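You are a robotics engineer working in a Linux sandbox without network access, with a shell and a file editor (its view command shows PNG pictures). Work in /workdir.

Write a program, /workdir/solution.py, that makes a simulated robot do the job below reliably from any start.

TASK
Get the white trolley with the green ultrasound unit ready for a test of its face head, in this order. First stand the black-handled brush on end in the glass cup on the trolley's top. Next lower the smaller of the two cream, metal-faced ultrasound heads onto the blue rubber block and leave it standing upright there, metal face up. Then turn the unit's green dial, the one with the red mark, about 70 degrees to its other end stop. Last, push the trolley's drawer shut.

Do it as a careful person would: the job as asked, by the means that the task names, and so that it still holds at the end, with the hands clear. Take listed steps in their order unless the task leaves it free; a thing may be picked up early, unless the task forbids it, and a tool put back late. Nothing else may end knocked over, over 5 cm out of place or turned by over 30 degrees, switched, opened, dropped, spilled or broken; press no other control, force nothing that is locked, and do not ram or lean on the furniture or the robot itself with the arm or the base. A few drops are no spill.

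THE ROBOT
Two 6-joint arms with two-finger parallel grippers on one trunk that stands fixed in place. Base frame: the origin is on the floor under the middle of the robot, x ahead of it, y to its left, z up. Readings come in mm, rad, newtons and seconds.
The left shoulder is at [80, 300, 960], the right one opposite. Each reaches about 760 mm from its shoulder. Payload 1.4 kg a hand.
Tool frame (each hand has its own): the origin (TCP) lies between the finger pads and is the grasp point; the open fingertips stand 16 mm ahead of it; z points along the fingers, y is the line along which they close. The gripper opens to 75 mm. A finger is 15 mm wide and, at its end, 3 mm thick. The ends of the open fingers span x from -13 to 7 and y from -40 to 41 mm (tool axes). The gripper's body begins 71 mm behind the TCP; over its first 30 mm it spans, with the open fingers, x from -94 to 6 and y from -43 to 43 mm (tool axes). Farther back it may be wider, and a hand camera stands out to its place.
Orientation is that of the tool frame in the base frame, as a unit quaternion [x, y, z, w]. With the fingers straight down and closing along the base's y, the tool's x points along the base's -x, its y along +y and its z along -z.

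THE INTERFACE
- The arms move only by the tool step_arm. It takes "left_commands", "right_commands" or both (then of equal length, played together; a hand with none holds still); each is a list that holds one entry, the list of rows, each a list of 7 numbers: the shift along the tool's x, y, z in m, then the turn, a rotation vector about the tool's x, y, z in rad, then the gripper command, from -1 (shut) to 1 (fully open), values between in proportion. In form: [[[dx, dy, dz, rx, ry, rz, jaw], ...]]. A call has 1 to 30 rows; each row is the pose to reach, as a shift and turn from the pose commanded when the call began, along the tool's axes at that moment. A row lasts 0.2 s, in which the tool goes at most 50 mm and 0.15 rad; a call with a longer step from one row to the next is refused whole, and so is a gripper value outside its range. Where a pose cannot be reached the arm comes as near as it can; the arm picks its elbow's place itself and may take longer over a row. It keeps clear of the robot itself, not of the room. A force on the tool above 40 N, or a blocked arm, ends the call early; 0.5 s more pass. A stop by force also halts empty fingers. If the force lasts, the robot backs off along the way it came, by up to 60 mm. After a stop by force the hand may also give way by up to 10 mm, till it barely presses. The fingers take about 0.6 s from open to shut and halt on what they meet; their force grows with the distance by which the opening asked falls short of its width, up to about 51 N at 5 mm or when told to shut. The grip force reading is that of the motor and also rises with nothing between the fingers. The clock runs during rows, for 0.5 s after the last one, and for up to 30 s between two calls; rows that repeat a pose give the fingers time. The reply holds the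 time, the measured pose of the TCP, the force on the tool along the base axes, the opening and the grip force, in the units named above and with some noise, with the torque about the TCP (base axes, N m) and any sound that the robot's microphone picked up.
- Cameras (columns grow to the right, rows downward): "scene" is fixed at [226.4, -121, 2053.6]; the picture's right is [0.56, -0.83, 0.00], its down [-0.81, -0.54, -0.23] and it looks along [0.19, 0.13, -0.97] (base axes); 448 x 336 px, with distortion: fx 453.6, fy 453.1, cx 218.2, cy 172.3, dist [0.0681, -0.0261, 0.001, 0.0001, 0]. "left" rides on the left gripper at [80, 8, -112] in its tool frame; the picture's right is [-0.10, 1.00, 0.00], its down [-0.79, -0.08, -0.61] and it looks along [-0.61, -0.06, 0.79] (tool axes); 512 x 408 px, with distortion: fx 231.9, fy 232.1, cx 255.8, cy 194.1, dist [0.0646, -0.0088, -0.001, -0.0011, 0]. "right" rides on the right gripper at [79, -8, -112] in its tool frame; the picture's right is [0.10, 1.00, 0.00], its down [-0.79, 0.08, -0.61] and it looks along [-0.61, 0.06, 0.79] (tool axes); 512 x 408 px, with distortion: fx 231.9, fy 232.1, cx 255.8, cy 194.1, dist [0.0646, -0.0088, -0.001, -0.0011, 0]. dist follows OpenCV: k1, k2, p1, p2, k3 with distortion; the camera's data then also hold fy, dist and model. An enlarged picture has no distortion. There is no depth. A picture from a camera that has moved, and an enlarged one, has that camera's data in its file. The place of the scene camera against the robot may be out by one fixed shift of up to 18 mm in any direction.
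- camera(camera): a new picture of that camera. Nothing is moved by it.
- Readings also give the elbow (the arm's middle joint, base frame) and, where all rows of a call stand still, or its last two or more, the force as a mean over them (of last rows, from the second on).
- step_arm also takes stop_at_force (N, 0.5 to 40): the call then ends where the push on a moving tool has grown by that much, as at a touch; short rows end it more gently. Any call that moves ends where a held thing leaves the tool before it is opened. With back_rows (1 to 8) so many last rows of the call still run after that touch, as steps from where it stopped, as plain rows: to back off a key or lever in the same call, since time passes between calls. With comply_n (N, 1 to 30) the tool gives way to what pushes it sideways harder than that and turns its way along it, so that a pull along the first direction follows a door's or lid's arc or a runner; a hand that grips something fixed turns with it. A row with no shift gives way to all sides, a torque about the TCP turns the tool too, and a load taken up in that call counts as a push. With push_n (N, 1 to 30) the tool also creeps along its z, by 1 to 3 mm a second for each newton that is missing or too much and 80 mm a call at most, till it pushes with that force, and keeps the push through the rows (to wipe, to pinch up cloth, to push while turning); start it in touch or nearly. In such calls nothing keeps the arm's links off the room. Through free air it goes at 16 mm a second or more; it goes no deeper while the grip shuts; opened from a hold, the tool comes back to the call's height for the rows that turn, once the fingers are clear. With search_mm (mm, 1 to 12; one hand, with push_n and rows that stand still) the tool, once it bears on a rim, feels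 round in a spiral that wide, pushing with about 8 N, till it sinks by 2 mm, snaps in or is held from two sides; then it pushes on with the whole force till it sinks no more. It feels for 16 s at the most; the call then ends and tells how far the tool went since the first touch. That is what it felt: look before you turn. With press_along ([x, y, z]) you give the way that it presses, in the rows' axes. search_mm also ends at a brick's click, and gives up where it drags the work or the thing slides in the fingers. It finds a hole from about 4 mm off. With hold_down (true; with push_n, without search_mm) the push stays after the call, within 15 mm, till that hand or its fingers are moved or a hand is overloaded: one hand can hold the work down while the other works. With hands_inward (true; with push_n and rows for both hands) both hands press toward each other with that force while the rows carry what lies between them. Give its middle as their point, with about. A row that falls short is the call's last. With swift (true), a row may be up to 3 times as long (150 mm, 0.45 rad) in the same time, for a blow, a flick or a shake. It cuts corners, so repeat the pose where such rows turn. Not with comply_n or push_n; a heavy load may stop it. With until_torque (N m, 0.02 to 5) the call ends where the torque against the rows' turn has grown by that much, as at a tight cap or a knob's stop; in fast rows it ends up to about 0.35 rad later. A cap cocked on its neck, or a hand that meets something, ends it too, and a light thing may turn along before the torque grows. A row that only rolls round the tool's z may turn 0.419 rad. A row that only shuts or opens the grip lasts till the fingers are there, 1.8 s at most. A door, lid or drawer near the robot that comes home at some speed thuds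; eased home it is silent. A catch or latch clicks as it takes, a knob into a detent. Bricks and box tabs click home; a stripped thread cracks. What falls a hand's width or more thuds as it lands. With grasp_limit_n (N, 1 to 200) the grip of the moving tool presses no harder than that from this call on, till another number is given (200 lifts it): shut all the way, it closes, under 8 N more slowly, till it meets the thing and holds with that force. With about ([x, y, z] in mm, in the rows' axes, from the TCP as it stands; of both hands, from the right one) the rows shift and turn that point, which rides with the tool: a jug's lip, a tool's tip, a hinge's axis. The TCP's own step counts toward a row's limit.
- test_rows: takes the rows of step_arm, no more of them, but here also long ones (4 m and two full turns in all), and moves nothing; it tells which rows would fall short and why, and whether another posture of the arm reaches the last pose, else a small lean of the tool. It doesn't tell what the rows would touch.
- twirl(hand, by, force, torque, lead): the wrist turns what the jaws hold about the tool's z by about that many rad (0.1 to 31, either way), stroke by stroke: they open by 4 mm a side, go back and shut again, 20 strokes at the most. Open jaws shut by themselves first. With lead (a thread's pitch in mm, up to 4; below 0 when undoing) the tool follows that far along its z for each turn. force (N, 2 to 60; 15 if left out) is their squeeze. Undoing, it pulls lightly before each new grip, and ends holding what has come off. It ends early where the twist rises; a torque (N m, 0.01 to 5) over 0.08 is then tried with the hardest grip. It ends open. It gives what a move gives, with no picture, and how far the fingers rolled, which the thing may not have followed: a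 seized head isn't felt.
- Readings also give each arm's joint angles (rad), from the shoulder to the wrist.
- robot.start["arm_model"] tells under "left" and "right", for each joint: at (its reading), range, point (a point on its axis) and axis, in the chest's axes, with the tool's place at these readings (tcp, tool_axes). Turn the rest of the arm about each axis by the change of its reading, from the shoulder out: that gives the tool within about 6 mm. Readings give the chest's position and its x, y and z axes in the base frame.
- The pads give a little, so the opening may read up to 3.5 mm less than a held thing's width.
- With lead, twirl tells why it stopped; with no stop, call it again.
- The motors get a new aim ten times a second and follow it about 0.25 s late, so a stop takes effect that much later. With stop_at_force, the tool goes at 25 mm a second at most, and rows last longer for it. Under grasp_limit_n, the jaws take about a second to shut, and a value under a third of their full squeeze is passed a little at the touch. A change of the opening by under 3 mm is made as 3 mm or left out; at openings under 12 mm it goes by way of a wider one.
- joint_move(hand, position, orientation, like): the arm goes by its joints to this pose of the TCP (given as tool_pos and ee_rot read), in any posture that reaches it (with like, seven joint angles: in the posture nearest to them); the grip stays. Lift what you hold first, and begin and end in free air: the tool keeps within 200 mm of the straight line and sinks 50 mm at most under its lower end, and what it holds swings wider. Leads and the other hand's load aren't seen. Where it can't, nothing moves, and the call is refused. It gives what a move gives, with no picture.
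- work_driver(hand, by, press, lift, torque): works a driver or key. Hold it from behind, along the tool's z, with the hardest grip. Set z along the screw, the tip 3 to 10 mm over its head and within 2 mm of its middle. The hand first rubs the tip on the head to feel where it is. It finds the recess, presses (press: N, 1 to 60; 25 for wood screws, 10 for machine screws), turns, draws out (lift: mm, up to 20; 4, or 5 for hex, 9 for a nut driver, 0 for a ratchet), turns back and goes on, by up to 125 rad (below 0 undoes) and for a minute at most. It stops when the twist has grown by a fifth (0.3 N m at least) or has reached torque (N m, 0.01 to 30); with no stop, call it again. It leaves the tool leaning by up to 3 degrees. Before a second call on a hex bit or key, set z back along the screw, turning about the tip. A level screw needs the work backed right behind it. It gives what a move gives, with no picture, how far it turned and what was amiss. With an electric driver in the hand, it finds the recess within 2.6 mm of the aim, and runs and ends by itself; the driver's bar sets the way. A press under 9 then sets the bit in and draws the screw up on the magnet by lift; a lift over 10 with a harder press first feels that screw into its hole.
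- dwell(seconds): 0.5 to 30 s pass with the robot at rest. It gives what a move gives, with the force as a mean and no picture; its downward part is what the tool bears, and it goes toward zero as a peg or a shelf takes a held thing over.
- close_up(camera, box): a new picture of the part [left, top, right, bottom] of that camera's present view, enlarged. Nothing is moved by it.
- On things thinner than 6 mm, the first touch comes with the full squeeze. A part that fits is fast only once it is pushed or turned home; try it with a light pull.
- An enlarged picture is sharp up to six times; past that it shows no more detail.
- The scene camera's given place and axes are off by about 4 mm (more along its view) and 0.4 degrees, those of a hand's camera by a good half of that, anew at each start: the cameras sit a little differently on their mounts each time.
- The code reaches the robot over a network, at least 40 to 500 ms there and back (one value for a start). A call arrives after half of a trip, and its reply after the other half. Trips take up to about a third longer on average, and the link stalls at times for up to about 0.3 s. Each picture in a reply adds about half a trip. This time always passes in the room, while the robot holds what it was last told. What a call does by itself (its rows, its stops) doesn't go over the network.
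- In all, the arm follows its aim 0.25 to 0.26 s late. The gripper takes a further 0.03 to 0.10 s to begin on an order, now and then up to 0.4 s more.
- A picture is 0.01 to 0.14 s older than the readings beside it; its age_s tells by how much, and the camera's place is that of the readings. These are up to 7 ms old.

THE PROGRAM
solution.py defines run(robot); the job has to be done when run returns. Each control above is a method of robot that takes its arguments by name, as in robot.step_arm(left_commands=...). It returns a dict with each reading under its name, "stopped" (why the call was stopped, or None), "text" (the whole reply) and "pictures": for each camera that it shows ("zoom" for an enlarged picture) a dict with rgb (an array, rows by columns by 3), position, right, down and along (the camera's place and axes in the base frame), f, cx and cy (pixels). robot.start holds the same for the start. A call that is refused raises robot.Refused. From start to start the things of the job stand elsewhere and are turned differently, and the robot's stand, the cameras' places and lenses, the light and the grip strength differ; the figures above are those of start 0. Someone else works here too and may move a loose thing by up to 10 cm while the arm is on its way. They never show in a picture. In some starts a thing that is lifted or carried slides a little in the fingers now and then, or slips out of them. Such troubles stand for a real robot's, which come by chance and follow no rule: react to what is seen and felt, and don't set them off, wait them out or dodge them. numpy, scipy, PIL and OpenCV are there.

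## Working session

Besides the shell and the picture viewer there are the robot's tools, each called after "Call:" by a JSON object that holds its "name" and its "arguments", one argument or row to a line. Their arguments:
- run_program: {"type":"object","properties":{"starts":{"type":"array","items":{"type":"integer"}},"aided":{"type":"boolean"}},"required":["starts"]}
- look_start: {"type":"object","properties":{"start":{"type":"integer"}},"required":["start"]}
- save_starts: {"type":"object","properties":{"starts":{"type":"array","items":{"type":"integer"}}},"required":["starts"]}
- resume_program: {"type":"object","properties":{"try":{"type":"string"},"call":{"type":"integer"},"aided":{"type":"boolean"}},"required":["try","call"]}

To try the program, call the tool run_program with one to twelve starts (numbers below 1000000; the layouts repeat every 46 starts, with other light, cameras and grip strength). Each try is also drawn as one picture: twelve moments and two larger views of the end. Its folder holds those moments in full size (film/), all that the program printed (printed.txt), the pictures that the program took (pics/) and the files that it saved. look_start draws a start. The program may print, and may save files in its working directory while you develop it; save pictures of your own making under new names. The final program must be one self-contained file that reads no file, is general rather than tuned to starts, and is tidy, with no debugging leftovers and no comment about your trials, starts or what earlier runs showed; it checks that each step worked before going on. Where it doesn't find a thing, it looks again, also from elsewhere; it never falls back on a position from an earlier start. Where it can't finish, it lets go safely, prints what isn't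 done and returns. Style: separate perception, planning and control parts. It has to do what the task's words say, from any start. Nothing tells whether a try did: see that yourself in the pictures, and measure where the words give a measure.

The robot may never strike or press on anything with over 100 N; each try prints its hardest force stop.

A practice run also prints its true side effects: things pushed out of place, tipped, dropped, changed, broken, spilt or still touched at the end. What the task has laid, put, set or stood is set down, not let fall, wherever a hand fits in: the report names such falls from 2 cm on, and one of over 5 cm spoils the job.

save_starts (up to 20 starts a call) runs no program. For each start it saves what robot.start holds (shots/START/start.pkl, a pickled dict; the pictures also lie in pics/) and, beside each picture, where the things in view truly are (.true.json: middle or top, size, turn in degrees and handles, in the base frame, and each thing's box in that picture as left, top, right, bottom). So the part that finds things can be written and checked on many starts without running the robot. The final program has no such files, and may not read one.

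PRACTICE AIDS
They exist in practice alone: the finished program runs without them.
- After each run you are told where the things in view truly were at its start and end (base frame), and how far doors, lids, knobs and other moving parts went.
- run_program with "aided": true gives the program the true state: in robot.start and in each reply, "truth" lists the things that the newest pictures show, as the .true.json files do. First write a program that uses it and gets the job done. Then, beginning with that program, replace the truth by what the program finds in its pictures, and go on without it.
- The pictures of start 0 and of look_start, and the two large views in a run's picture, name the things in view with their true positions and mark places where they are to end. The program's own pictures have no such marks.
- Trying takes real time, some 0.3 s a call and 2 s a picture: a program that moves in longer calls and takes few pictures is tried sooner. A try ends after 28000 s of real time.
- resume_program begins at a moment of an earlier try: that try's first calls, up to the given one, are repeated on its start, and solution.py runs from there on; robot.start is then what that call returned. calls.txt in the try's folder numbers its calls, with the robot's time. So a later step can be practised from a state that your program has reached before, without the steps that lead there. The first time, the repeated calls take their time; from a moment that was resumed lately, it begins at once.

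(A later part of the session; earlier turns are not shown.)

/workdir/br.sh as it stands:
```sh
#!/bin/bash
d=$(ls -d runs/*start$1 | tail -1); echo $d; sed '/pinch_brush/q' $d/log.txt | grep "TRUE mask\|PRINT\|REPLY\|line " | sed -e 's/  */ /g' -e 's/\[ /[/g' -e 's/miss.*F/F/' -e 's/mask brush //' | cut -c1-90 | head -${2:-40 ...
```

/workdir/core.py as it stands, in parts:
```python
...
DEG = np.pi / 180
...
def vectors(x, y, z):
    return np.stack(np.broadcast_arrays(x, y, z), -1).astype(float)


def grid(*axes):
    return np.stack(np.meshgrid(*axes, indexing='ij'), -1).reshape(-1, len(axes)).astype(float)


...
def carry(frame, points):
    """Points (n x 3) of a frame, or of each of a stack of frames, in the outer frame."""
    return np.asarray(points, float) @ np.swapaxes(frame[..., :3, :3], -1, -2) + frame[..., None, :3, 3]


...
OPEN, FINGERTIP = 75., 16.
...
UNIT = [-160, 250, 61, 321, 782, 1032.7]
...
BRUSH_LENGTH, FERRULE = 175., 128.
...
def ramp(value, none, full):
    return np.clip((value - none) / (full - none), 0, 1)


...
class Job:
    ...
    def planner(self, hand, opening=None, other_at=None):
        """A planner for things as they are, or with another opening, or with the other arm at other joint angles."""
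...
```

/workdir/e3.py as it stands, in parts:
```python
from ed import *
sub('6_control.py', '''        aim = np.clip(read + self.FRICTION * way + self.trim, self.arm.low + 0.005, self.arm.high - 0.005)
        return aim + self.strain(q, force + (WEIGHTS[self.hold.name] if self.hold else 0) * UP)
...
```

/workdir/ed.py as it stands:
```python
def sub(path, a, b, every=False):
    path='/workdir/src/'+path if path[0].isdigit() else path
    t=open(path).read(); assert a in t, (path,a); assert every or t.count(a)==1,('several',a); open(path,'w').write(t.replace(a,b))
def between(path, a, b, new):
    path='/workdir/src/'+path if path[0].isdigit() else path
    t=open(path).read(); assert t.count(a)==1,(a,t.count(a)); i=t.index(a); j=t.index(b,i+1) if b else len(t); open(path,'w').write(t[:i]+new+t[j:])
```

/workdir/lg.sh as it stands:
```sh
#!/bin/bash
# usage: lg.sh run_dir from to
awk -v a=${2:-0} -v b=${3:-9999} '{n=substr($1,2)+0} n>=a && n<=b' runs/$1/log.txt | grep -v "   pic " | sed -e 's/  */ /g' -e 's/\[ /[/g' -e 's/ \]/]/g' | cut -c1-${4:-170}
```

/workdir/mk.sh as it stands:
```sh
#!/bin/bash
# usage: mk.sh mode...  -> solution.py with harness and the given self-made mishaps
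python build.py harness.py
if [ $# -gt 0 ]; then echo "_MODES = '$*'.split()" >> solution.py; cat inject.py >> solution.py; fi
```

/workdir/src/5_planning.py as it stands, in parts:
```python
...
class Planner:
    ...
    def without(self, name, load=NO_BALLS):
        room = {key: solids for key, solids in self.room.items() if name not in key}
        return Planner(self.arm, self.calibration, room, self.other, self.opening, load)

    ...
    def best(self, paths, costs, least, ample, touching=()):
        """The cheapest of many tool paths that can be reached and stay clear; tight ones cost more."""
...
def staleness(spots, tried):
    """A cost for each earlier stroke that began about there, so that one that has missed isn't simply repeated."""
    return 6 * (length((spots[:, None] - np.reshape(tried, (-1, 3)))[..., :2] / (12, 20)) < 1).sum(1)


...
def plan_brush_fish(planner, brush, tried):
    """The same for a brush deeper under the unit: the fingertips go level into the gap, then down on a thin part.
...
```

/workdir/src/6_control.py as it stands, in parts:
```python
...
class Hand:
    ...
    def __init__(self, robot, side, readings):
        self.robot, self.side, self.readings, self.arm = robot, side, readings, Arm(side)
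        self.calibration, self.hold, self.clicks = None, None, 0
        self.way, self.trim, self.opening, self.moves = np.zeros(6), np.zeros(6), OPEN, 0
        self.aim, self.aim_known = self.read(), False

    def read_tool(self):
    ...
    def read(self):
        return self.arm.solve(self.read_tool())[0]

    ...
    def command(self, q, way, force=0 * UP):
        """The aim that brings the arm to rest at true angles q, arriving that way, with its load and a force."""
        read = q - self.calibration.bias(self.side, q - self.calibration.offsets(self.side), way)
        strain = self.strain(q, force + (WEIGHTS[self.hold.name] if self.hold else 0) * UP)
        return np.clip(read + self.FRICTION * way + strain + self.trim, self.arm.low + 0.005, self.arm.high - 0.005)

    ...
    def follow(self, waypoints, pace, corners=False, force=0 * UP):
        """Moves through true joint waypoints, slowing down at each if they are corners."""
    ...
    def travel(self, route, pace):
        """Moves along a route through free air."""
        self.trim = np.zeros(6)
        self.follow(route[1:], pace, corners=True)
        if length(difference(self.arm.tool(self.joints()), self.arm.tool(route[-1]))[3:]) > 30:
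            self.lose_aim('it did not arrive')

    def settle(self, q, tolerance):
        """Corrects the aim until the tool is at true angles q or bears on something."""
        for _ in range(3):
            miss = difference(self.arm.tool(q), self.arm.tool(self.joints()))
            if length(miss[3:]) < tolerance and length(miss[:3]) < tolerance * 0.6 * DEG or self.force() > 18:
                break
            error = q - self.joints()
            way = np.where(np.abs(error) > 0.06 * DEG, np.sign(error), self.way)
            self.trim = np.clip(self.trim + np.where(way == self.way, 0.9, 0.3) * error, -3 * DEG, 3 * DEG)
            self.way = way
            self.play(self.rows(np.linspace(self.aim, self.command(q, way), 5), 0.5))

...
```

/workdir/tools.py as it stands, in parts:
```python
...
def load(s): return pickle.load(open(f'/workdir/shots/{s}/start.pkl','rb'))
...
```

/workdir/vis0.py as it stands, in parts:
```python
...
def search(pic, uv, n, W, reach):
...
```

Call:
{"name": "resume_program", "arguments": {
  "try": "035_start2033",
  "call": 56,
  "aided": true
}}

```text
start 2033: the program ran to its end; ended at 380 s after 118 calls; force stops 0; side effects: none; picture: runs/058_start2033/film.png
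truly, at the start (base frame, mm): mask brush middle [546.0, -87.0, 770.0], turned -45.0 degrees; stick cup middle [489.0, 255.0, 810.0], turned -130.0 degrees; face ultrasound head middle [445.0, 16.0, 834.0], turned -34.0 degrees; test block middle [394.0, 148.0, 783.0], turned -138.0 degrees; ultrasound unit head dial middle [660.0, -146.0, 853.0], turned to 0.0 degrees (shut 0.0, open 70.0); white trolley drawer middle [505.0, -61.0, 671.0], slid to 100.0 (shut 0.0, open 270.0); lip wands box middle [548.0, 315.0, 796.0], turned -45.0 degrees; eye shield middle [426.0, 103.0, 654.0], turned -49.0 degrees; ultrasound unit start button middle [578.0, -51.0, 857.0], slid to -0.0 (shut 0.0, open 2.0); ultrasound unit cord middle [687.0, 326.0, 763.0]; body ultrasound head middle [598.0, 194.0, 1106.0], turned -135.0 degrees; gel pad sachet middle [556.0, -120.0, 651.0], turned -42.0 degrees; eye shield middle [379.0, 53.0, 654.0], turned -41.0 degrees; gel pad sachet middle [624.0, -188.0, 651.0], turned -42.0 degrees; gel pad sachet middle [489.0, -53.0, 651.0], turned -46.0 degrees; ultrasound unit middle [672.0, 42.0, 979.0], turned -45.0 degrees
truly, at the end (base frame, mm): mask brush middle [502.0, 269.0, 849.0], turned 48.0 degrees; stick cup middle [489.0, 256.0, 810.0], turned -129.0 degrees; face ultrasound head middle [445.0, 16.0, 834.0], turned -34.0 degrees; test block middle [394.0, 148.0, 783.0], turned -138.0 degrees; ultrasound unit head dial middle [660.0, -146.0, 853.0], turned to 0.0 degrees (shut 0.0, open 70.0); white trolley drawer middle [505.0, -61.0, 671.0], slid to 100.0 (shut 0.0, open 270.0); lip wands box middle [548.0, 315.0, 796.0], turned -45.0 degrees; body ultrasound head middle [598.0, 194.0, 1106.0], turned -135.0 degrees
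truly, parts that move: ultrasound unit head dial turns from 0 (shut) to 70 (open) degrees: 0 at the start, 0 to 0 on the way, 0 at the end; white trolley drawer slides from 0 (shut) to 270 (open) mm: 100 at the start, 100 to 100 on the way, 100 at the end; ultrasound unit start button slides from 0 (shut) to 2 (open) mm: -0 at the start, -0 to -0 on the way, -0 at the end; ultrasound unit power button slides from 0 (shut) to 2 (open) mm: -0 at the start, -0 to -0 on the way, -0 at the end
The job is done.
calls 115 pics 50 487s
```

Call:
{"name": "resume_program", "arguments": {
  "try": "033_start1003",
  "call": 57,
  "aided": true
}}

```text
start 1003: the program ran to its end; ended at 440 s after 134 calls; force stops 0; side effects: none; picture: runs/059_start1003/film.png
truly, at the start (base frame, mm): mask brush middle [546.0, -87.0, 770.0], turned -45.0 degrees; stick cup middle [506.0, 240.0, 810.0], turned -143.0 degrees; face ultrasound head middle [378.0, 81.0, 834.0], turned -135.0 degrees; test block middle [410.0, 170.0, 783.0], turned -135.0 degrees; ultrasound unit head dial middle [660.0, -146.0, 853.0], turned to 0.0 degrees (shut 0.0, open 70.0); white trolley drawer middle [505.0, -61.0, 671.0], slid to 100.0 (shut 0.0, open 270.0); lip wands box middle [548.0, 315.0, 796.0], turned -45.0 degrees; ultrasound unit start button middle [578.0, -51.0, 857.0], slid to -0.0 (shut 0.0, open 2.0); ultrasound unit cord middle [687.0, 326.0, 763.0]; eye shield middle [426.0, 103.0, 654.0], turned -49.0 degrees; body ultrasound head middle [598.0, 194.0, 1106.0], turned -135.0 degrees; gel pad sachet middle [556.0, -120.0, 651.0], turned -42.0 degrees; gel pad sachet middle [624.0, -188.0, 651.0], turned -42.0 degrees; eye shield middle [379.0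, 53.0, 654.0], turned -41.0 degrees; gel pad sachet middle [489.0, -53.0, 651.0], turned -46.0 degrees; ultrasound unit middle [672.0, 42.0, 979.0], turned -45.0 degrees
truly, at the end (base frame, mm): mask brush middle [522.0, 249.0, 849.0], turned 29.0 degrees; stick cup middle [506.0, 240.0, 810.0], turned -143.0 degrees; face ultrasound head middle [378.0, 81.0, 834.0], turned -135.0 degrees; test block middle [410.0, 170.0, 783.0], turned -135.0 degrees; ultrasound unit head dial middle [660.0, -146.0, 853.0], turned to 0.0 degrees (shut 0.0, open 70.0); white trolley drawer middle [505.0, -61.0, 671.0], slid to 100.0 (shut 0.0, open 270.0); lip wands box middle [548.0, 315.0, 796.0], turned -45.0 degrees; body ultrasound head middle [598.0, 194.0, 1106.0], turned -135.0 degrees
truly, parts that move: ultrasound unit head dial turns from 0 (shut) to 70 (open) degrees: 0 at the start, 0 to 0 on the way, 0 at the end; white trolley drawer slides from 0 (shut) to 270 (open) mm: 100 at the start, 100 to 100 on the way, 100 at the end; ultrasound unit start button slides from 0 (shut) to 2 (open) mm: -0 at the start, -0 to -0 on the way, -0 at the end; ultrasound unit power button slides from 0 (shut) to 2 (open) mm: -0 at the start, -0 to -0 on the way, -0 at the end
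The job is done.
calls 131 pics 59 589s
```

Call:
{"name": "resume_program", "arguments": {
  "try": "047_start183",
  "call": 38,
  "aided": true
}}

```text
start 183: the program ran to its end; ended at 343 s after 92 calls; force stops 0; side effects: none; picture: runs/060_start183/film.png
truly, at the start (base frame, mm): mask brush middle [546.0, -87.0, 770.0], turned -45.0 degrees; stick cup middle [481.0, 262.0, 810.0], turned 150.0 degrees; face ultrasound head middle [425.0, 32.0, 834.0], turned 62.0 degrees; test block middle [410.0, 170.0, 783.0], turned -135.0 degrees; ultrasound unit head dial middle [660.0, -146.0, 853.0], turned to 0.0 degrees (shut 0.0, open 70.0); white trolley drawer middle [505.0, -61.0, 671.0], slid to 100.0 (shut 0.0, open 270.0); lip wands box middle [548.0, 315.0, 796.0], turned -45.0 degrees; ultrasound unit power button middle [479.0, 48.0, 857.0], slid to -0.0 (shut 0.0, open 2.0); eye shield middle [426.0, 103.0, 654.0], turned -49.0 degrees; ultrasound unit start button middle [578.0, -51.0, 857.0], slid to -0.0 (shut 0.0, open 2.0); body ultrasound head middle [598.0, 194.0, 1106.0], turned -135.0 degrees; gel pad sachet middle [556.0, -120.0, 651.0], turned -42.0 degrees; eye shield middle [379.0, 53.0, 654.0], turned -41.0 degrees; gel pad sachet middle [624.0, -188.0, 651.0], turned -42.0 degrees; gel pad sachet middle [489.0, -53.0, 651.0], turned -46.0 degrees; ultrasound unit middle [672.0, 42.0, 979.0], turned -45.0 degrees
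truly, at the end (base frame, mm): mask brush middle [619.0, -66.0, 770.0], turned -49.0 degrees; stick cup middle [481.0, 262.0, 810.0], turned 150.0 degrees; face ultrasound head middle [425.0, 32.0, 834.0], turned 62.0 degrees; test block middle [410.0, 170.0, 783.0], turned -135.0 degrees; ultrasound unit head dial middle [660.0, -146.0, 853.0], turned to 0.0 degrees (shut 0.0, open 70.0); white trolley drawer middle [505.0, -61.0, 671.0], slid to 100.0 (shut 0.0, open 270.0); lip wands box middle [548.0, 315.0, 796.0], turned -45.0 degrees; body ultrasound head middle [598.0, 194.0, 1106.0], turned -135.0 degrees
truly, parts that move: ultrasound unit head dial turns from 0 (shut) to 70 (open) degrees: 0 at the start, 0 to 0 on the way, 0 at the end; white trolley drawer slides from 0 (shut) to 270 (open) mm: 100 at the start, 100 to 100 on the way, 100 at the end; ultrasound unit power button slides from 0 (shut) to 2 (open) mm: -0 at the start, -0 to -0 on the way, -0 at the end; ultrasound unit start button slides from 0 (shut) to 2 (open) mm: -0 at the start, -0 to -0 on the way, -0 at the end
Stopped: the brush is out of reach. Not done: stand the brush in the cup; set the face head on the block; turn the dial; shut the drawer; see that it all still holds
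calls 89 pics 44 414s
```

```bash
cd /workdir && for s in 2045 2033 1003 183; do ./br.sh $s 24; done
```

```text
runs/057_start2045
[0] TRUE ((165, 66, 770), 176, 0)
[37] line right at [206.2 42.5 786.7] F[-4.7 -1.6 3.1] 6.3s
[38] TRUE ((165, 66, 771), 176, 1)
[38] line right at [207.3 56.2 783.5] F[-17.6 -5.8 6.7] 5.1s
[39] TRUE ((164, 66, 771), 176, 1)
[39] line right at [207.2 55.8 781.6] F[-21.1 -6. 12.9] 7.8s
[40] TRUE ((164, 66, 770), 176, 0)
[40] line right at [202.9 18.5 771.7] F[5.8 2.3 0.7] 9.3s
[41] line right at [204.1 10. 813.4] F[3.4 1. -3.4] 4.1s
[62] line right at [231.4 39.3 785.8] F[-0.2 -0.7 2. ] 6.3s
[63] TRUE ((164, 66, 771), 176, 0)
[63] line right at [232.6 55.4 784.7] F[-6.7 -2.4 3.1] 5.5s
[64] TRUE ((164, 66, 771), 176, 2)
[64] line right at [232.9 56.2 781.2] F[-18.2 -4.5 11.6] 8.5s
[65] TRUE ((162, 36, 770), 172, 0)
[65] line right at [231.9 19.2 781.7] F[4.6 2.2 0.9] 10.5s
[66] TRUE ((162, 35, 770), 172, 0)
[66] line right at [229.8 8.4 814.7] F[3.6 1.1 -2.6] 4.7s
[73] line right at [136.4 24. 802.3] F[-4.3 -1.1 -0.1] 3.7s
[75] line right at [140.5 33. 788.4] F[-5.1 -1.3 3.5] 3.5s
[76] TRUE ((163, 40, 770), 169, 0)
[77] line right at [140.4 33.1 783.6] F[-1.3 1.2 5.1] 3.6s
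[78] TRUE ((163, 39, 771), 169, 12)
[79] TRUE ((153, 13, 827), 171, 29)
runs/058_start2033
[0] TRUE ((89, 76, 770), 1, 0)
[46] line right at [167.2 43.7 787.5] F[-5.6 -0.6 1.8] 3.9s
[47] line right at [169.6 57.9 783.3] F[-6.5 -1. 2. ] 6.9s
[48] TRUE ((89, 75, 774), 3, 4)
[48] line right at [170.2 60.3 778.6] F[-6. -1.3 4.8] 6.1s
[49] TRUE ((89, 64, 772), 4, 90)
[49] line right at [166.9 17.3 772.4] F[5.4 2. -0.2] 9.4s
[50] line right at [165.5 9.5 816.3] F[4.7 1.1 -2.9] 3.4s
[62] line right at [46.6 39.3 789.2] F[-3.4 -2.6 2.8] 3.7s
[63] line right at [48.1 55. 786.5] F[-3.2 -2.2 2.2] 5.2s
[64] TRUE ((89, 64, 772), 5, 81)
[64] line right at [47.3 56.7 782.8] F[-10. -7.2 10.3] 7.9s
[65] TRUE ((88, 33, 772), 7, 90)
[65] line right at [46.6 21.1 783.2] F[2.8 2.2 1.7] 11.4s
[66] TRUE ((88, 30, 772), 7, 90)
[66] line right at [46.9 9.7 820.4] F[1.5 2.5 -2.2] 4.2s
[75] line right at [56.1 17.1 799.6] F[-2.6 -0.6 1.6] 4.4s
[77] line right at [56.1 21.9 785.8] F[-6.9 -3.1 3.4] 3.4s
[78] TRUE ((88, 31, 772), 7, 90)
[79] line right at [56.5 21.7 782.3] F[-2.1 -1. 6.3] 2.8s
[80] TRUE ((87, 36, 773), 9, 105)
[81] TRUE ((88, 16, 829), 9, 110)
[81] line right at [56.8 4.7 843.5] F[2.5 0.3 -2.1] 5.9s
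runs/059_start1003
[0] TRUE ((9, 78, 770), -1, 0)
[46] line right at [83.3 43.6 784.3] F[-1. -1.2 3.9] 5.4s
[47] line right at [82.3 61.7 780.9] F[-5. -2.4 3.2] 5.9s
[48] TRUE ((9, 78, 774), 0, 4)
[48] line right at [82.3 65.5 777.3] F[-6.3 -3.4 7.5] 7.1s
[49] TRUE ((8, 66, 772), 0, 90)
[49] line right at [79.3 17. 770.5] F[4. 2.7 -0.6] 10.1s
[50] line right at [81. 7.5 813.3] F[2.8 0.8 -2.9] 4.1s
[66] line right at [-58.2 43.9 785. ] F[-0.2 -0.1 -1.6] 8.6s
[67] TRUE ((9, 67, 772), 0, 89)
[67] line right at [-58.5 58.3 784. ] F[-7. -6. 4.3] 6.0s
[68] TRUE ((8, 68, 772), 0, 88)
[68] line right at [-58.7 58.6 781.9] F[-10.6 -9.8 10. ] 7.6s
[69] TRUE ((8, 58, 770), -2, 180)
[69] line right at [-61.8 16.2 773.1] F[2.7 2.6 -1. ] 9.5s
[70] line right at [-60.9 8.3 816.7] F[1.3 2.1 -3.2] 3.8s
[92] line right at [-8.4 37.7 785.5] F[2.6 0.8 -2.3] 8.9s
[93] line right at [-8.8 55. 787.4] F[-4.1 -3. 2.1] 5.7s
[94] TRUE ((9, 59, 771), -2, 167)
[94] line right at [-9.5 57.3 782.7] F[-10.5 -6.4 9.9] 7.2s
[95] TRUE ((8, 25, 770), -1, 180)
[95] line right at [-10.6 20.4 783. ] F[1.2 2.8 0.6] 10.2s
[96] TRUE ((7, 23, 770), 0, 180)
[96] line right at [-9.1 8. 821.9] F[1.2 0.7 -1.9] 4.7s
runs/060_start183
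[0] TRUE ((84, 74, 770), 0, 0)
[44] line right at [160.6 40.9 780.4] F[2.9 -0.7 -1.7] 10.6s
[45] TRUE ((86, 73, 773), 2, 3)
[45] line right at [162.2 61.6 779.8] F[-4.6 -0.9 2.7] 6.2s
[46] TRUE ((85, 74, 775), 2, 7)
[46] line right at [162.8 63.7 776.8] F[-12.4 -5.7 11.1] 11.3s
[47] TRUE ((85, 75, 770), -2, 0)
[47] line right at [160.2 14.6 771. ] F[3.7 2.1 -1.3] 11.9s
[48] line right at [161. 9.3 814.7] F[3.2 1. -3. ] 4.0s
[70] line right at [14.8 42.8 783.8] F[-3.4 -0.7 -0.6] 10.1s
[71] TRUE ((85, 76, 770), -3, 0)
[71] line right at [15.4 58.3 782.2] F[-4.2 -2.3 2.8] 6.0s
[72] TRUE ((84, 77, 770), -4, 0)
[72] line right at [16.1 58.9 774.2] F[-2. -2.7 4.8] 6.3s
[73] line right at [15. 16.8 773.5] F[4.3 3.1 -0.6] 8.2s
[74] line right at [14.5 8.4 818.1] F[2.7 1.4 -3. ] 3.9s
[87] PRINT Stopped: the brush is out of reach. Not done: stand the brush in the cup; set t
[89] PRINT calls 89 pics 44 414s
```

```bash
cd /workdir && python - <<'EOF'
from ed import *
between('5_planning.py','def plan_brush_fish(planner, brush, tried):','    stops = [(3, 59)','''def plan_brush_fish(planner, brush, tried):
    """The same for a brush deeper under the unit: the fingertips go level into the gap, then down on a thin part.

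    Bristles that lie flat reach farthest forward, but a stroke that brings them nearer also rolls them on edge."""
    along, lean, swing, roll = grid((20, 45, 70, 164), np.arange(54, 71, 4) * DEG, np.arange(-40, 41, 10) * DEG,
                                    (0, np.pi)).T
    (x, y, _), bristles = carry(brush, vectors(0, 0, along)).T, along > FERRULE
    deepest = UNIT[2] + 7 + 4 * np.tan(lean) * np.cos(swing)
    overlap, depth = deepest - y + np.where(bristles, 4, -3 - along / 10), np.minimum(y + 12, deepest)
''')
between('5_planning.py','    costs = 2 + 3 * bristles + 8 * ramp(overlap, 7, 0)',"    plan = planner.without('brush').best(paths, costs, 1, 10",'''    costs = 2 + 3 * bristles + 14 * ramp(overlap, 7, -4) + (lean - 54 * DEG) / (8 * DEG) + (swing / (30 * DEG)) ** 2
    shallowest = UNIT[2] + np.where(bristles & bool(tried), 9, -10)
    costs += 1e3 * ((overlap < -4) | (y < shallowest)) + staleness(vectors(x, y, 0), tried)
''')
EOF
./mk.sh brushonly; grep -n "^def plan_brush_fish" -A20 src/5_planning.py
```

```text
2249 lines; longest 120
291:def plan_brush_fish(planner, brush, tried):
292-    """The same for a brush deeper under the unit: the fingertips go level into the gap, then down on a thin part.
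293-
294-    Bristles that lie flat reach farthest forward, but a stroke that brings them nearer also rolls them on edge."""
295-    along, lean, swing, roll = grid((20, 45, 70, 164), np.arange(54, 71, 4) * DEG, np.arange(-40, 41, 10) * DEG,
296-                                    (0, np.pi)).T
297-    (x, y, _), bristles = carry(brush, vectors(0, 0, along)).T, along > FERRULE
298-    deepest = UNIT[2] + 7 + 4 * np.tan(lean) * np.cos(swing)
299-    overlap, depth = deepest - y + np.where(bristles, 4, -3 - along / 10), np.minimum(y + 12, deepest)
300-    stops = [(3, 59), (np.minimum(y - 6, UNIT[2] - 3), 14), (depth, 13), (depth + 4, 13), (35, 8), (25, 50)]
301-    hand = spin(Z, swing) @ spin(X, np.pi + lean) @ spin(Z, roll) @ shift(x=1, z=-FINGERTIP)
302-    paths = np.stack([shift(x, back, TOP + height) @ hand for back, height in stops], 1)
303-    costs = 2 + 3 * bristles + 14 * ramp(overlap, 7, -4) + (lean - 54 * DEG) / (8 * DEG) + (swing / (30 * DEG)) ** 2
304-    shallowest = UNIT[2] + np.where(bristles & bool(tried), 9, -10)
305-    costs += 1e3 * ((overlap < -4) | (y < shallowest)) + staleness(vectors(x, y, 0), tried)
306-    plan = planner.without('brush').best(paths, costs, 1, 10, ('board', 'unit', 'drawer'))
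307-    return plan if plan and plan.cost < 1e3 else None
308-
309-
310-def plan_brush_place(planner, cup, held, bristles_down, now=None):
311-    """Down into the cup, to where the brush leans away from the block, then the hand back."""
```

Call:
{"name": "resume_program", "arguments": {
  "try": "047_start183",
  "call": 38,
  "aided": true
}}

```text
start 183: the program ran to its end; ended at 406 s after 110 calls; force stops 0; side effects: none; picture: runs/061_start183/film.png
truly, at the start (base frame, mm): mask brush middle [546.0, -87.0, 770.0], turned -45.0 degrees; stick cup middle [481.0, 262.0, 810.0], turned 150.0 degrees; face ultrasound head middle [425.0, 32.0, 834.0], turned 62.0 degrees; test block middle [410.0, 170.0, 783.0], turned -135.0 degrees; ultrasound unit head dial middle [660.0, -146.0, 853.0], turned to 0.0 degrees (shut 0.0, open 70.0); white trolley drawer middle [505.0, -61.0, 671.0], slid to 100.0 (shut 0.0, open 270.0); lip wands box middle [548.0, 315.0, 796.0], turned -45.0 degrees; ultrasound unit power button middle [479.0, 48.0, 857.0], slid to -0.0 (shut 0.0, open 2.0); eye shield middle [426.0, 103.0, 654.0], turned -49.0 degrees; ultrasound unit start button middle [578.0, -51.0, 857.0], slid to -0.0 (shut 0.0, open 2.0); body ultrasound head middle [598.0, 194.0, 1106.0], turned -135.0 degrees; gel pad sachet middle [556.0, -120.0, 651.0], turned -42.0 degrees; eye shield middle [379.0, 53.0, 654.0], turned -41.0 degrees; gel pad sachet middle [624.0, -188.0, 651.0], turned -42.0 degrees; gel pad sachet middle [489.0, -53.0, 651.0], turned -46.0 degrees; ultrasound unit middle [672.0, 42.0, 979.0], turned -45.0 degrees
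truly, at the end (base frame, mm): mask brush middle [499.0, 273.0, 850.0], turned 38.0 degrees; stick cup middle [481.0, 262.0, 810.0], turned 150.0 degrees; face ultrasound head middle [425.0, 32.0, 834.0], turned 62.0 degrees; test block middle [410.0, 170.0, 783.0], turned -135.0 degrees; ultrasound unit head dial middle [660.0, -146.0, 853.0], turned to 0.0 degrees (shut 0.0, open 70.0); white trolley drawer middle [505.0, -61.0, 671.0], slid to 100.0 (shut 0.0, open 270.0); lip wands box middle [548.0, 315.0, 796.0], turned -45.0 degrees; body ultrasound head middle [598.0, 194.0, 1106.0], turned -135.0 degrees
truly, parts that move: ultrasound unit head dial turns from 0 (shut) to 70 (open) degrees: 0 at the start, 0 to 0 on the way, 0 at the end; white trolley drawer slides from 0 (shut) to 270 (open) mm: 100 at the start, 100 to 100 on the way, 100 at the end; ultrasound unit power button slides from 0 (shut) to 2 (open) mm: -0 at the start, -0 to -0 on the way, -0 at the end; ultrasound unit start button slides from 0 (shut) to 2 (open) mm: -0 at the start, -0 to -0 on the way, -0 at the end
The job is done.
calls 107 pics 46 486s
```

Call:
{"name": "resume_program", "arguments": {
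  "try": "060_start183",
  "call": 128,
  "aided": true
}}

```text
start 183: the program ran to its end; ended at 480 s after 52 calls; force stops 0; side effects: none; picture: runs/062_start183/film.png
truly, at the start (base frame, mm): mask brush middle [546.0, -87.0, 770.0], turned -45.0 degrees; stick cup middle [481.0, 262.0, 810.0], turned 150.0 degrees; face ultrasound head middle [425.0, 32.0, 834.0], turned 62.0 degrees; test block middle [410.0, 170.0, 783.0], turned -135.0 degrees; ultrasound unit head dial middle [660.0, -146.0, 853.0], turned to 0.0 degrees (shut 0.0, open 70.0); white trolley drawer middle [505.0, -61.0, 671.0], slid to 100.0 (shut 0.0, open 270.0); lip wands box middle [548.0, 315.0, 796.0], turned -45.0 degrees; ultrasound unit power button middle [479.0, 48.0, 857.0], slid to -0.0 (shut 0.0, open 2.0); eye shield middle [426.0, 103.0, 654.0], turned -49.0 degrees; ultrasound unit start button middle [578.0, -51.0, 857.0], slid to -0.0 (shut 0.0, open 2.0); body ultrasound head middle [598.0, 194.0, 1106.0], turned -135.0 degrees; gel pad sachet middle [556.0, -120.0, 651.0], turned -42.0 degrees; eye shield middle [379.0, 53.0, 654.0], turned -41.0 degrees; gel pad sachet middle [624.0, -188.0, 651.0], turned -42.0 degrees; gel pad sachet middle [489.0, -53.0, 651.0], turned -46.0 degrees; ultrasound unit middle [672.0, 42.0, 979.0], turned -45.0 degrees
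truly, at the end (base frame, mm): mask brush middle [627.0, -60.0, 770.0], turned -45.0 degrees; stick cup middle [481.0, 262.0, 810.0], turned 150.0 degrees; face ultrasound head middle [425.0, 32.0, 834.0], turned 62.0 degrees; test block middle [410.0, 170.0, 783.0], turned -135.0 degrees; ultrasound unit head dial middle [660.0, -146.0, 853.0], turned to 0.0 degrees (shut 0.0, open 70.0); white trolley drawer middle [505.0, -61.0, 671.0], slid to 100.0 (shut 0.0, open 270.0); lip wands box middle [548.0, 315.0, 796.0], turned -45.0 degrees; body ultrasound head middle [598.0, 194.0, 1106.0], turned -135.0 degrees
truly, parts that move: ultrasound unit head dial turns from 0 (shut) to 70 (open) degrees: 0 at the start, 0 to 0 on the way, 0 at the end; white trolley drawer slides from 0 (shut) to 270 (open) mm: 100 at the start, 100 to 100 on the way, 100 at the end; ultrasound unit power button slides from 0 (shut) to 2 (open) mm: -0 at the start, -0 to -0 on the way, -0 at the end; ultrasound unit start button slides from 0 (shut) to 2 (open) mm: -0 at the start, -0 to -0 on the way, -0 at the end
Stopped: the brush is out of reach. Not done: stand the brush in the cup; set the face head on the block; turn the dial; shut the drawer; see that it all still holds
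calls 49 pics 23 224s
```

```bash
cd /workdir && for d in $(ls -d runs/*start183 | tail -2); do echo $d; sed '/pinch_brush/q' $d/log.txt | grep "TRUE mask\|PRINT\|REPLY\|line " | sed -e 's/  */ /g' -e 's/\[ /[/g' -e 's/miss.*F/F/' -e 's/mask brush //' | cut -c1-80 | head -34; done
```

```text
runs/061_start183
[0] TRUE ((84, 74, 770), 0, 0)
[38] line right at [159.1 44.1 785.3] F[-5.6 -0.2 2.7] 5.2s
[39] TRUE ((84, 73, 772), 1, 2)
[39] line right at [160.9 61.2 780.3] F[-5.4 -1.9 2.2] 5.4s
[40] TRUE ((86, 73, 775), 2, 8)
[40] line right at [162. 63.4 777.1] F[-9.8 -2.3 7.2] 7.4s
[41] TRUE ((85, 71, 770), 4, 0)
[41] line right at [158.4 16.6 770.9] F[6. 2.6 0. ] 9.6s
[42] line right at [156. 6.2 808.3] F[-0.9 0.1 -1.9] 3.6s
[61] line right at [18.5 42.5 784.4] F[1. 1.1 -2.1] 8.8s
[62] TRUE ((84, 71, 771), 4, 1)
[62] line right at [18.8 55.4 785.3] F[-13.7 -8.8 8.9] 5.4s
[63] TRUE ((85, 72, 771), 4, 2)
[63] line right at [18.5 55.5 783.2] F[-17.6 -9.6 13.8] 6.9s
[64] TRUE ((85, 62, 772), 2, 90)
[64] line right at [17.3 15.1 773.6] F[3.2 2.4 -1. ] 8.0s
[65] line right at [19. 8.9 818.2] F[1.3 0.9 -2. ] 3.4s
[77] line right at [41.7 40.1 785.5] F[1. -0.5 0.9] 5.5s
[78] TRUE ((86, 63, 772), 2, 90)
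[78] line right at [42.7 56.6 784.3] F[-4.6 -4.2 3.5] 4.7s
[79] TRUE ((85, 64, 772), 2, 87)
[79] line right at [42.1 56.8 782.2] F[-14.6 -9.1 13. ] 7.2s
[80] TRUE ((83, 28, 772), 2, 90)
[80] line right at [40.9 19.5 782.2] F[1.9 1.9 -0.3] 8.9s
[81] TRUE ((83, 26, 772), 2, 90)
[81] line right at [40.9 10.2 817.3] F[4.6 1.5 -5. ] 4.3s
[89] line right at [119.3 16. 802.9] F[-6.9 -1.5 0.6] 3.6s
[91] line right at [120.9 25.1 787.6] F[-9. -1.8 2.7] 3.9s
[92] TRUE ((82, 31, 772), 6, 90)
[93] TRUE ((83, 30, 772), 5, 90)
[93] line right at [121.6 25. 783.4] F[5.2 -1. 5.2] 3.9s
[94] TRUE ((82, 33, 772), 3, 90)
[95] TRUE ((79, 7, 830), 3, 88)
[95] line right at [119.4 0.7 842.5] F[2.8 1.7 -1.9] 5.4s
runs/062_start183
[0] TRUE ((84, 77, 770), -4, 0)
[40] line right at [82.8 40.1 777.9] F[3.5 0.4 -2.8] 9.5s
[41] TRUE ((85, 86, 770), 0, 0)
[41] line right at [85.7 63.6 780.2] F[-3.1 -1.2 2.1] 5.7s
[42] TRUE ((86, 87, 770), 0, 0)
[42] line right at [85.3 63.8 776.9] F[-12.5 -7.2 13.4] 5.1s
[43] line right at [83.2 15.9 772.4] F[3.9 3.1 0.1] 8.0s
[44] line right at [84.6 9.3 814.9] F[2.7 2.7 -3.3] 3.9s
[47] PRINT Stopped: the brush is out of reach. Not done: stand the brush in the 
[49] PRINT calls 49 pics 23 224s
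```

```bash
cd /workdir && ./lg.sh 062_start183 22 42 190 | grep -v "align\|plan_view\|find_cup\|find_block\|find_head\|find_drawer" | tail -32; ./lg.sh 060_start183 40 46 190 | grep "settle\|line\|travel"
```

```text
[23] travel right at [29.2 -262.2 819.7] miss [-1.2 -0.6 -0.1] [-0.2 0.2 0.] w74.8 F[-0.2 0.7 1.1] dq [-0. -0.1 0.1 -0.3 -0. 0.] 5.0s
[29] find_lying_brush Match(v[124.9, 79.5, 6.21] z770 s[51 99 99 29] f[96 96 95 79] e935) 2.1s
[29] plan_brush_shift None 3.5s
[29] plan_brush_drag None 
[29] plan_brush_fish None 
[29] plan_brush_drag None 
[29] plan_brush_fish Plan(c8.5 clr6 p[161.8 10. 820.5] z[0. 94. -34.2]) 
[30] grip (0,) right at [29.1 -262.1 817.3] w0.0 F[-1.3 0.9 0.4] 13.2s
[31] travel right at [162.3 -11.9 831.7] miss [0.6 0.1 2.2] [0.2 0. -0.] w0.0 F[-2.2 -1. 2.7] dq [-0.1 -0.2 -0. 0. -0.1 -0.1] 5.3s
[34] find_lying_brush Match(v[121.01, 78.89, 3.19] z770 s[56 70 28 39] f[65 95 0 70] e1084) 
[34] plan_brush_drag None 
[34] plan_brush_fish None 
[34] plan_brush_drag None 
[34] plan_brush_fish Plan(c9.0 clr6 p[86.1 10. 820.5] z[0. 94. -34.2]) 
[35] grip (0,) right at [161.8 -12.9 833.1] w0.0 F[-2.4 -0.5 1.8] 3.4s
[36] travel right at [86.1 -14. 825.5] miss [0.1 -2. -3.9] [-0.7 0.1 0.2] w0.0 F[2.4 -0.9 -3.9] dq [-0.2 -0.2 0.1 -0.6 -0.3 -0.5] 2.6s
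[40] settle right at [82.8 40.1 777.9] miss [-3.3 -2.8 -6.5] [-0.8 0.5 0.2] w0.0 F[3.5 0.4 -2.8] trim [0. 0.2 -0. 0. -0.1 0.] 5.8s
[40] line right at [82.8 40.1 777.9] miss [-3.3 -2.8 -6.5] [-0.8 0.5 0.2] w0.0 F[3.5 0.4 -2.8] 9.5s
[41] TRUE mask brush ((85, 86, 770), 0, 0)
[41] line right at [85.7 63.6 780.2] miss [-0.3 -0.4 -3.3] [-0.6 0.3 0.1] w0.0 F[-3.1 -1.2 2.1] 5.7s
[42] TRUE mask brush ((86, 87, 770), 0, 0)
[42] line right at [85.3 63.8 776.9] miss [-0.7 -4.2 1.4] [-0.8 0.5 -0.2] w0.0 F[-12.5 -7.2 13.4] 5.1s
[40] travel right at [161.8 -11.5 832.3] miss [0.4 0.5 2.9] [0.3 -0.1 -0.] w0.0 F[-2.5 0.3 1.9] dq [0. -0.3 -0. 0.1 0.1 -0.2] 5.7s
[44] settle right at [160.6 40.9 780.4] miss [-0.8 -2.1 -4.1] [-0.5 0.1 -0.4] w0.0 F[2.9 -0.7 -1.7] trim [0. 0.1 0. -0.1 0.2 0.2] 6.3s
[44] line right at [160.6 40.9 780.4] miss [-0.8 -2.1 -4.1] [-0.5 0.1 -0.4] w0.0 F[2.9 -0.7 -1.7] 10.6s
[45] line right at [162.2 61.6 779.8] miss [0.8 -2.4 -3.6] [-0.4 0.5 -0.6] w0.0 F[-4.6 -0.9 2.7] 6.2s
[46] line right at [162.8 63.7 776.8] miss [1.4 -2.9 1.4] [0.1 -0.2 0.] w0.0 F[-12.4 -5.7 11.1] 11.3s
```

```bash
cd /workdir && cat > t83.py <<'EOF'
import glob,re,sys,numpy as np
al=[]
for f in sorted(sum((glob.glob('runs/%s*/log.txt'%p) for p in sys.argv[1:]),[])):
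    m=[np.linalg.norm([float(x) for x in re.search(r'miss \[(.*?)\]',l).group(1).split()]) for l in open(f) if ' settle ' in l]
    al+=m
    if m: print(f[5:-8],len(m),'mean %.1f max %.1f'%(np.mean(m),max(m)),end='; ')
print(); print(len(al),np.percentile(al,[50,75,90,97]).round(1))
EOF
python t83.py 036 047 056 06; cat > t84.py <<'EOF'
from replay import *
np.set_printoptions(precision=2,suppress=True,linewidth=160)
rec=pickle.load(open('runs/062_start183/rec.pkl','rb'))
for k in range(36,42):
    r=rec[k][2]; print(k,len(rec[k][1]['right_commands'][0]),np.array(r['right_joint angles'])/DEG, r['right_tool_pos'], np.array(rec[k][1]['right_commands'][0][-1][:3])*1000)
EOF
python t84.py
```

```text
036_start2032 8 mean 1.9 max 2.6; 047_start152 8 mean 1.9 max 4.0; 047_start168 10 mean 1.5 max 2.5; 047_start172 10 mean 1.9 max 3.5; 047_start174 13 mean 1.5 max 2.9; 047_start183 11 mean 1.6 max 2.4; 047_start2032 8 mean 1.8 max 2.5; 047_start24 8 mean 2.3 max 4.7; 047_start7 8 mean 1.9 max 3.0; 056_start2032 12 mean 1.8 max 2.6; 056_start2040 15 mean 1.8 max 3.0; 056_start2041 12 mean 1.7 max 2.9; 056_start2043 10 mean 2.3 max 8.8; 056_start2044 12 mean 1.5 max 2.5; 056_start2045 12 mean 1.8 max 2.9; 060_start183 2 mean 3.8 max 4.7; 061_start183 5 mean 2.1 max 2.7; 062_start183 1 mean 7.8 max 7.8; 
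165 [1.8 2.3 2.7 3.5]
36 6 [  14.32   44.98    0.    127.2   -59.3    60.28 -101.01] [556.0, -127.6, 825.9] [-77.26  -2.19  -1.48]
37 11 [ 18.51  58.21   0.   111.21 -58.5   64.52 -98.78] [597.3, -85.7, 788.5] [ 1.16 30.52 70.12]
38 3 [ 17.88  58.73   0.   111.61 -58.38  63.6  -99.01] [594.5, -90.1, 782.1] [ 1.35 10.04 -4.76]
39 3 [ 18.28  59.01   0.   111.1  -59.01  64.52 -99.18] [597.2, -88.0, 783.9] [ -0.79 -11.37   4.77]
40 3 [ 18.51  59.01   0.   111.78 -58.61  63.88 -98.89] [591.7, -86.3, 778.9] [-4.75 -1.33 -2.5 ]
41 14 [ 19.6   60.68   0.   105.48 -54.37  65.2  -98.32] [610.4, -72.1, 780.8] [ 3.87 -1.94 22.68]
```

```bash
cd /workdir && cp -r src src_ctx13 && python - <<'EOF'
from ed import *
sub('6_control.py','''        self.way, self.trim, self.opening, self.moves = np.zeros(6), np.zeros(6), OPEN, 0
        self.aim, self.aim_known = self.read(), False
''','''        self.way, self.trim, self.friction = np.zeros(6), np.zeros(6), self.FRICTION
        self.aim, self.aim_known, self.opening, self.moves = self.read(), False, OPEN, 0
''')
sub('6_control.py','read + self.FRICTION * way + strain','read + self.friction * way + strain')
sub('6_control.py','''        self.trim = np.zeros(6)
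        self.follow(route''','''        self.trim, self.friction = np.zeros(6), self.FRICTION
        self.follow(route''')
sub('6_control.py','''        """Corrects the aim until the tool is at true angles q or bears on something."""''','''        """Corrects the aim until the tool is at true angles q or bears on something.

        Half of a joint's overshoot is put down to its having less friction than was allowed for."""''')
sub('6_control.py','''0.9, 0.3) * error, -3 * DEG, 3 * DEG)
''','''0.9, 0.5) * error, -3 * DEG, 3 * DEG)
            self.friction = np.clip(self.friction + 0.5 * error * self.way, 0.3 * self.FRICTION, self.friction)
''')
EOF
./mk.sh
```

```text
2252 lines; longest 120
```

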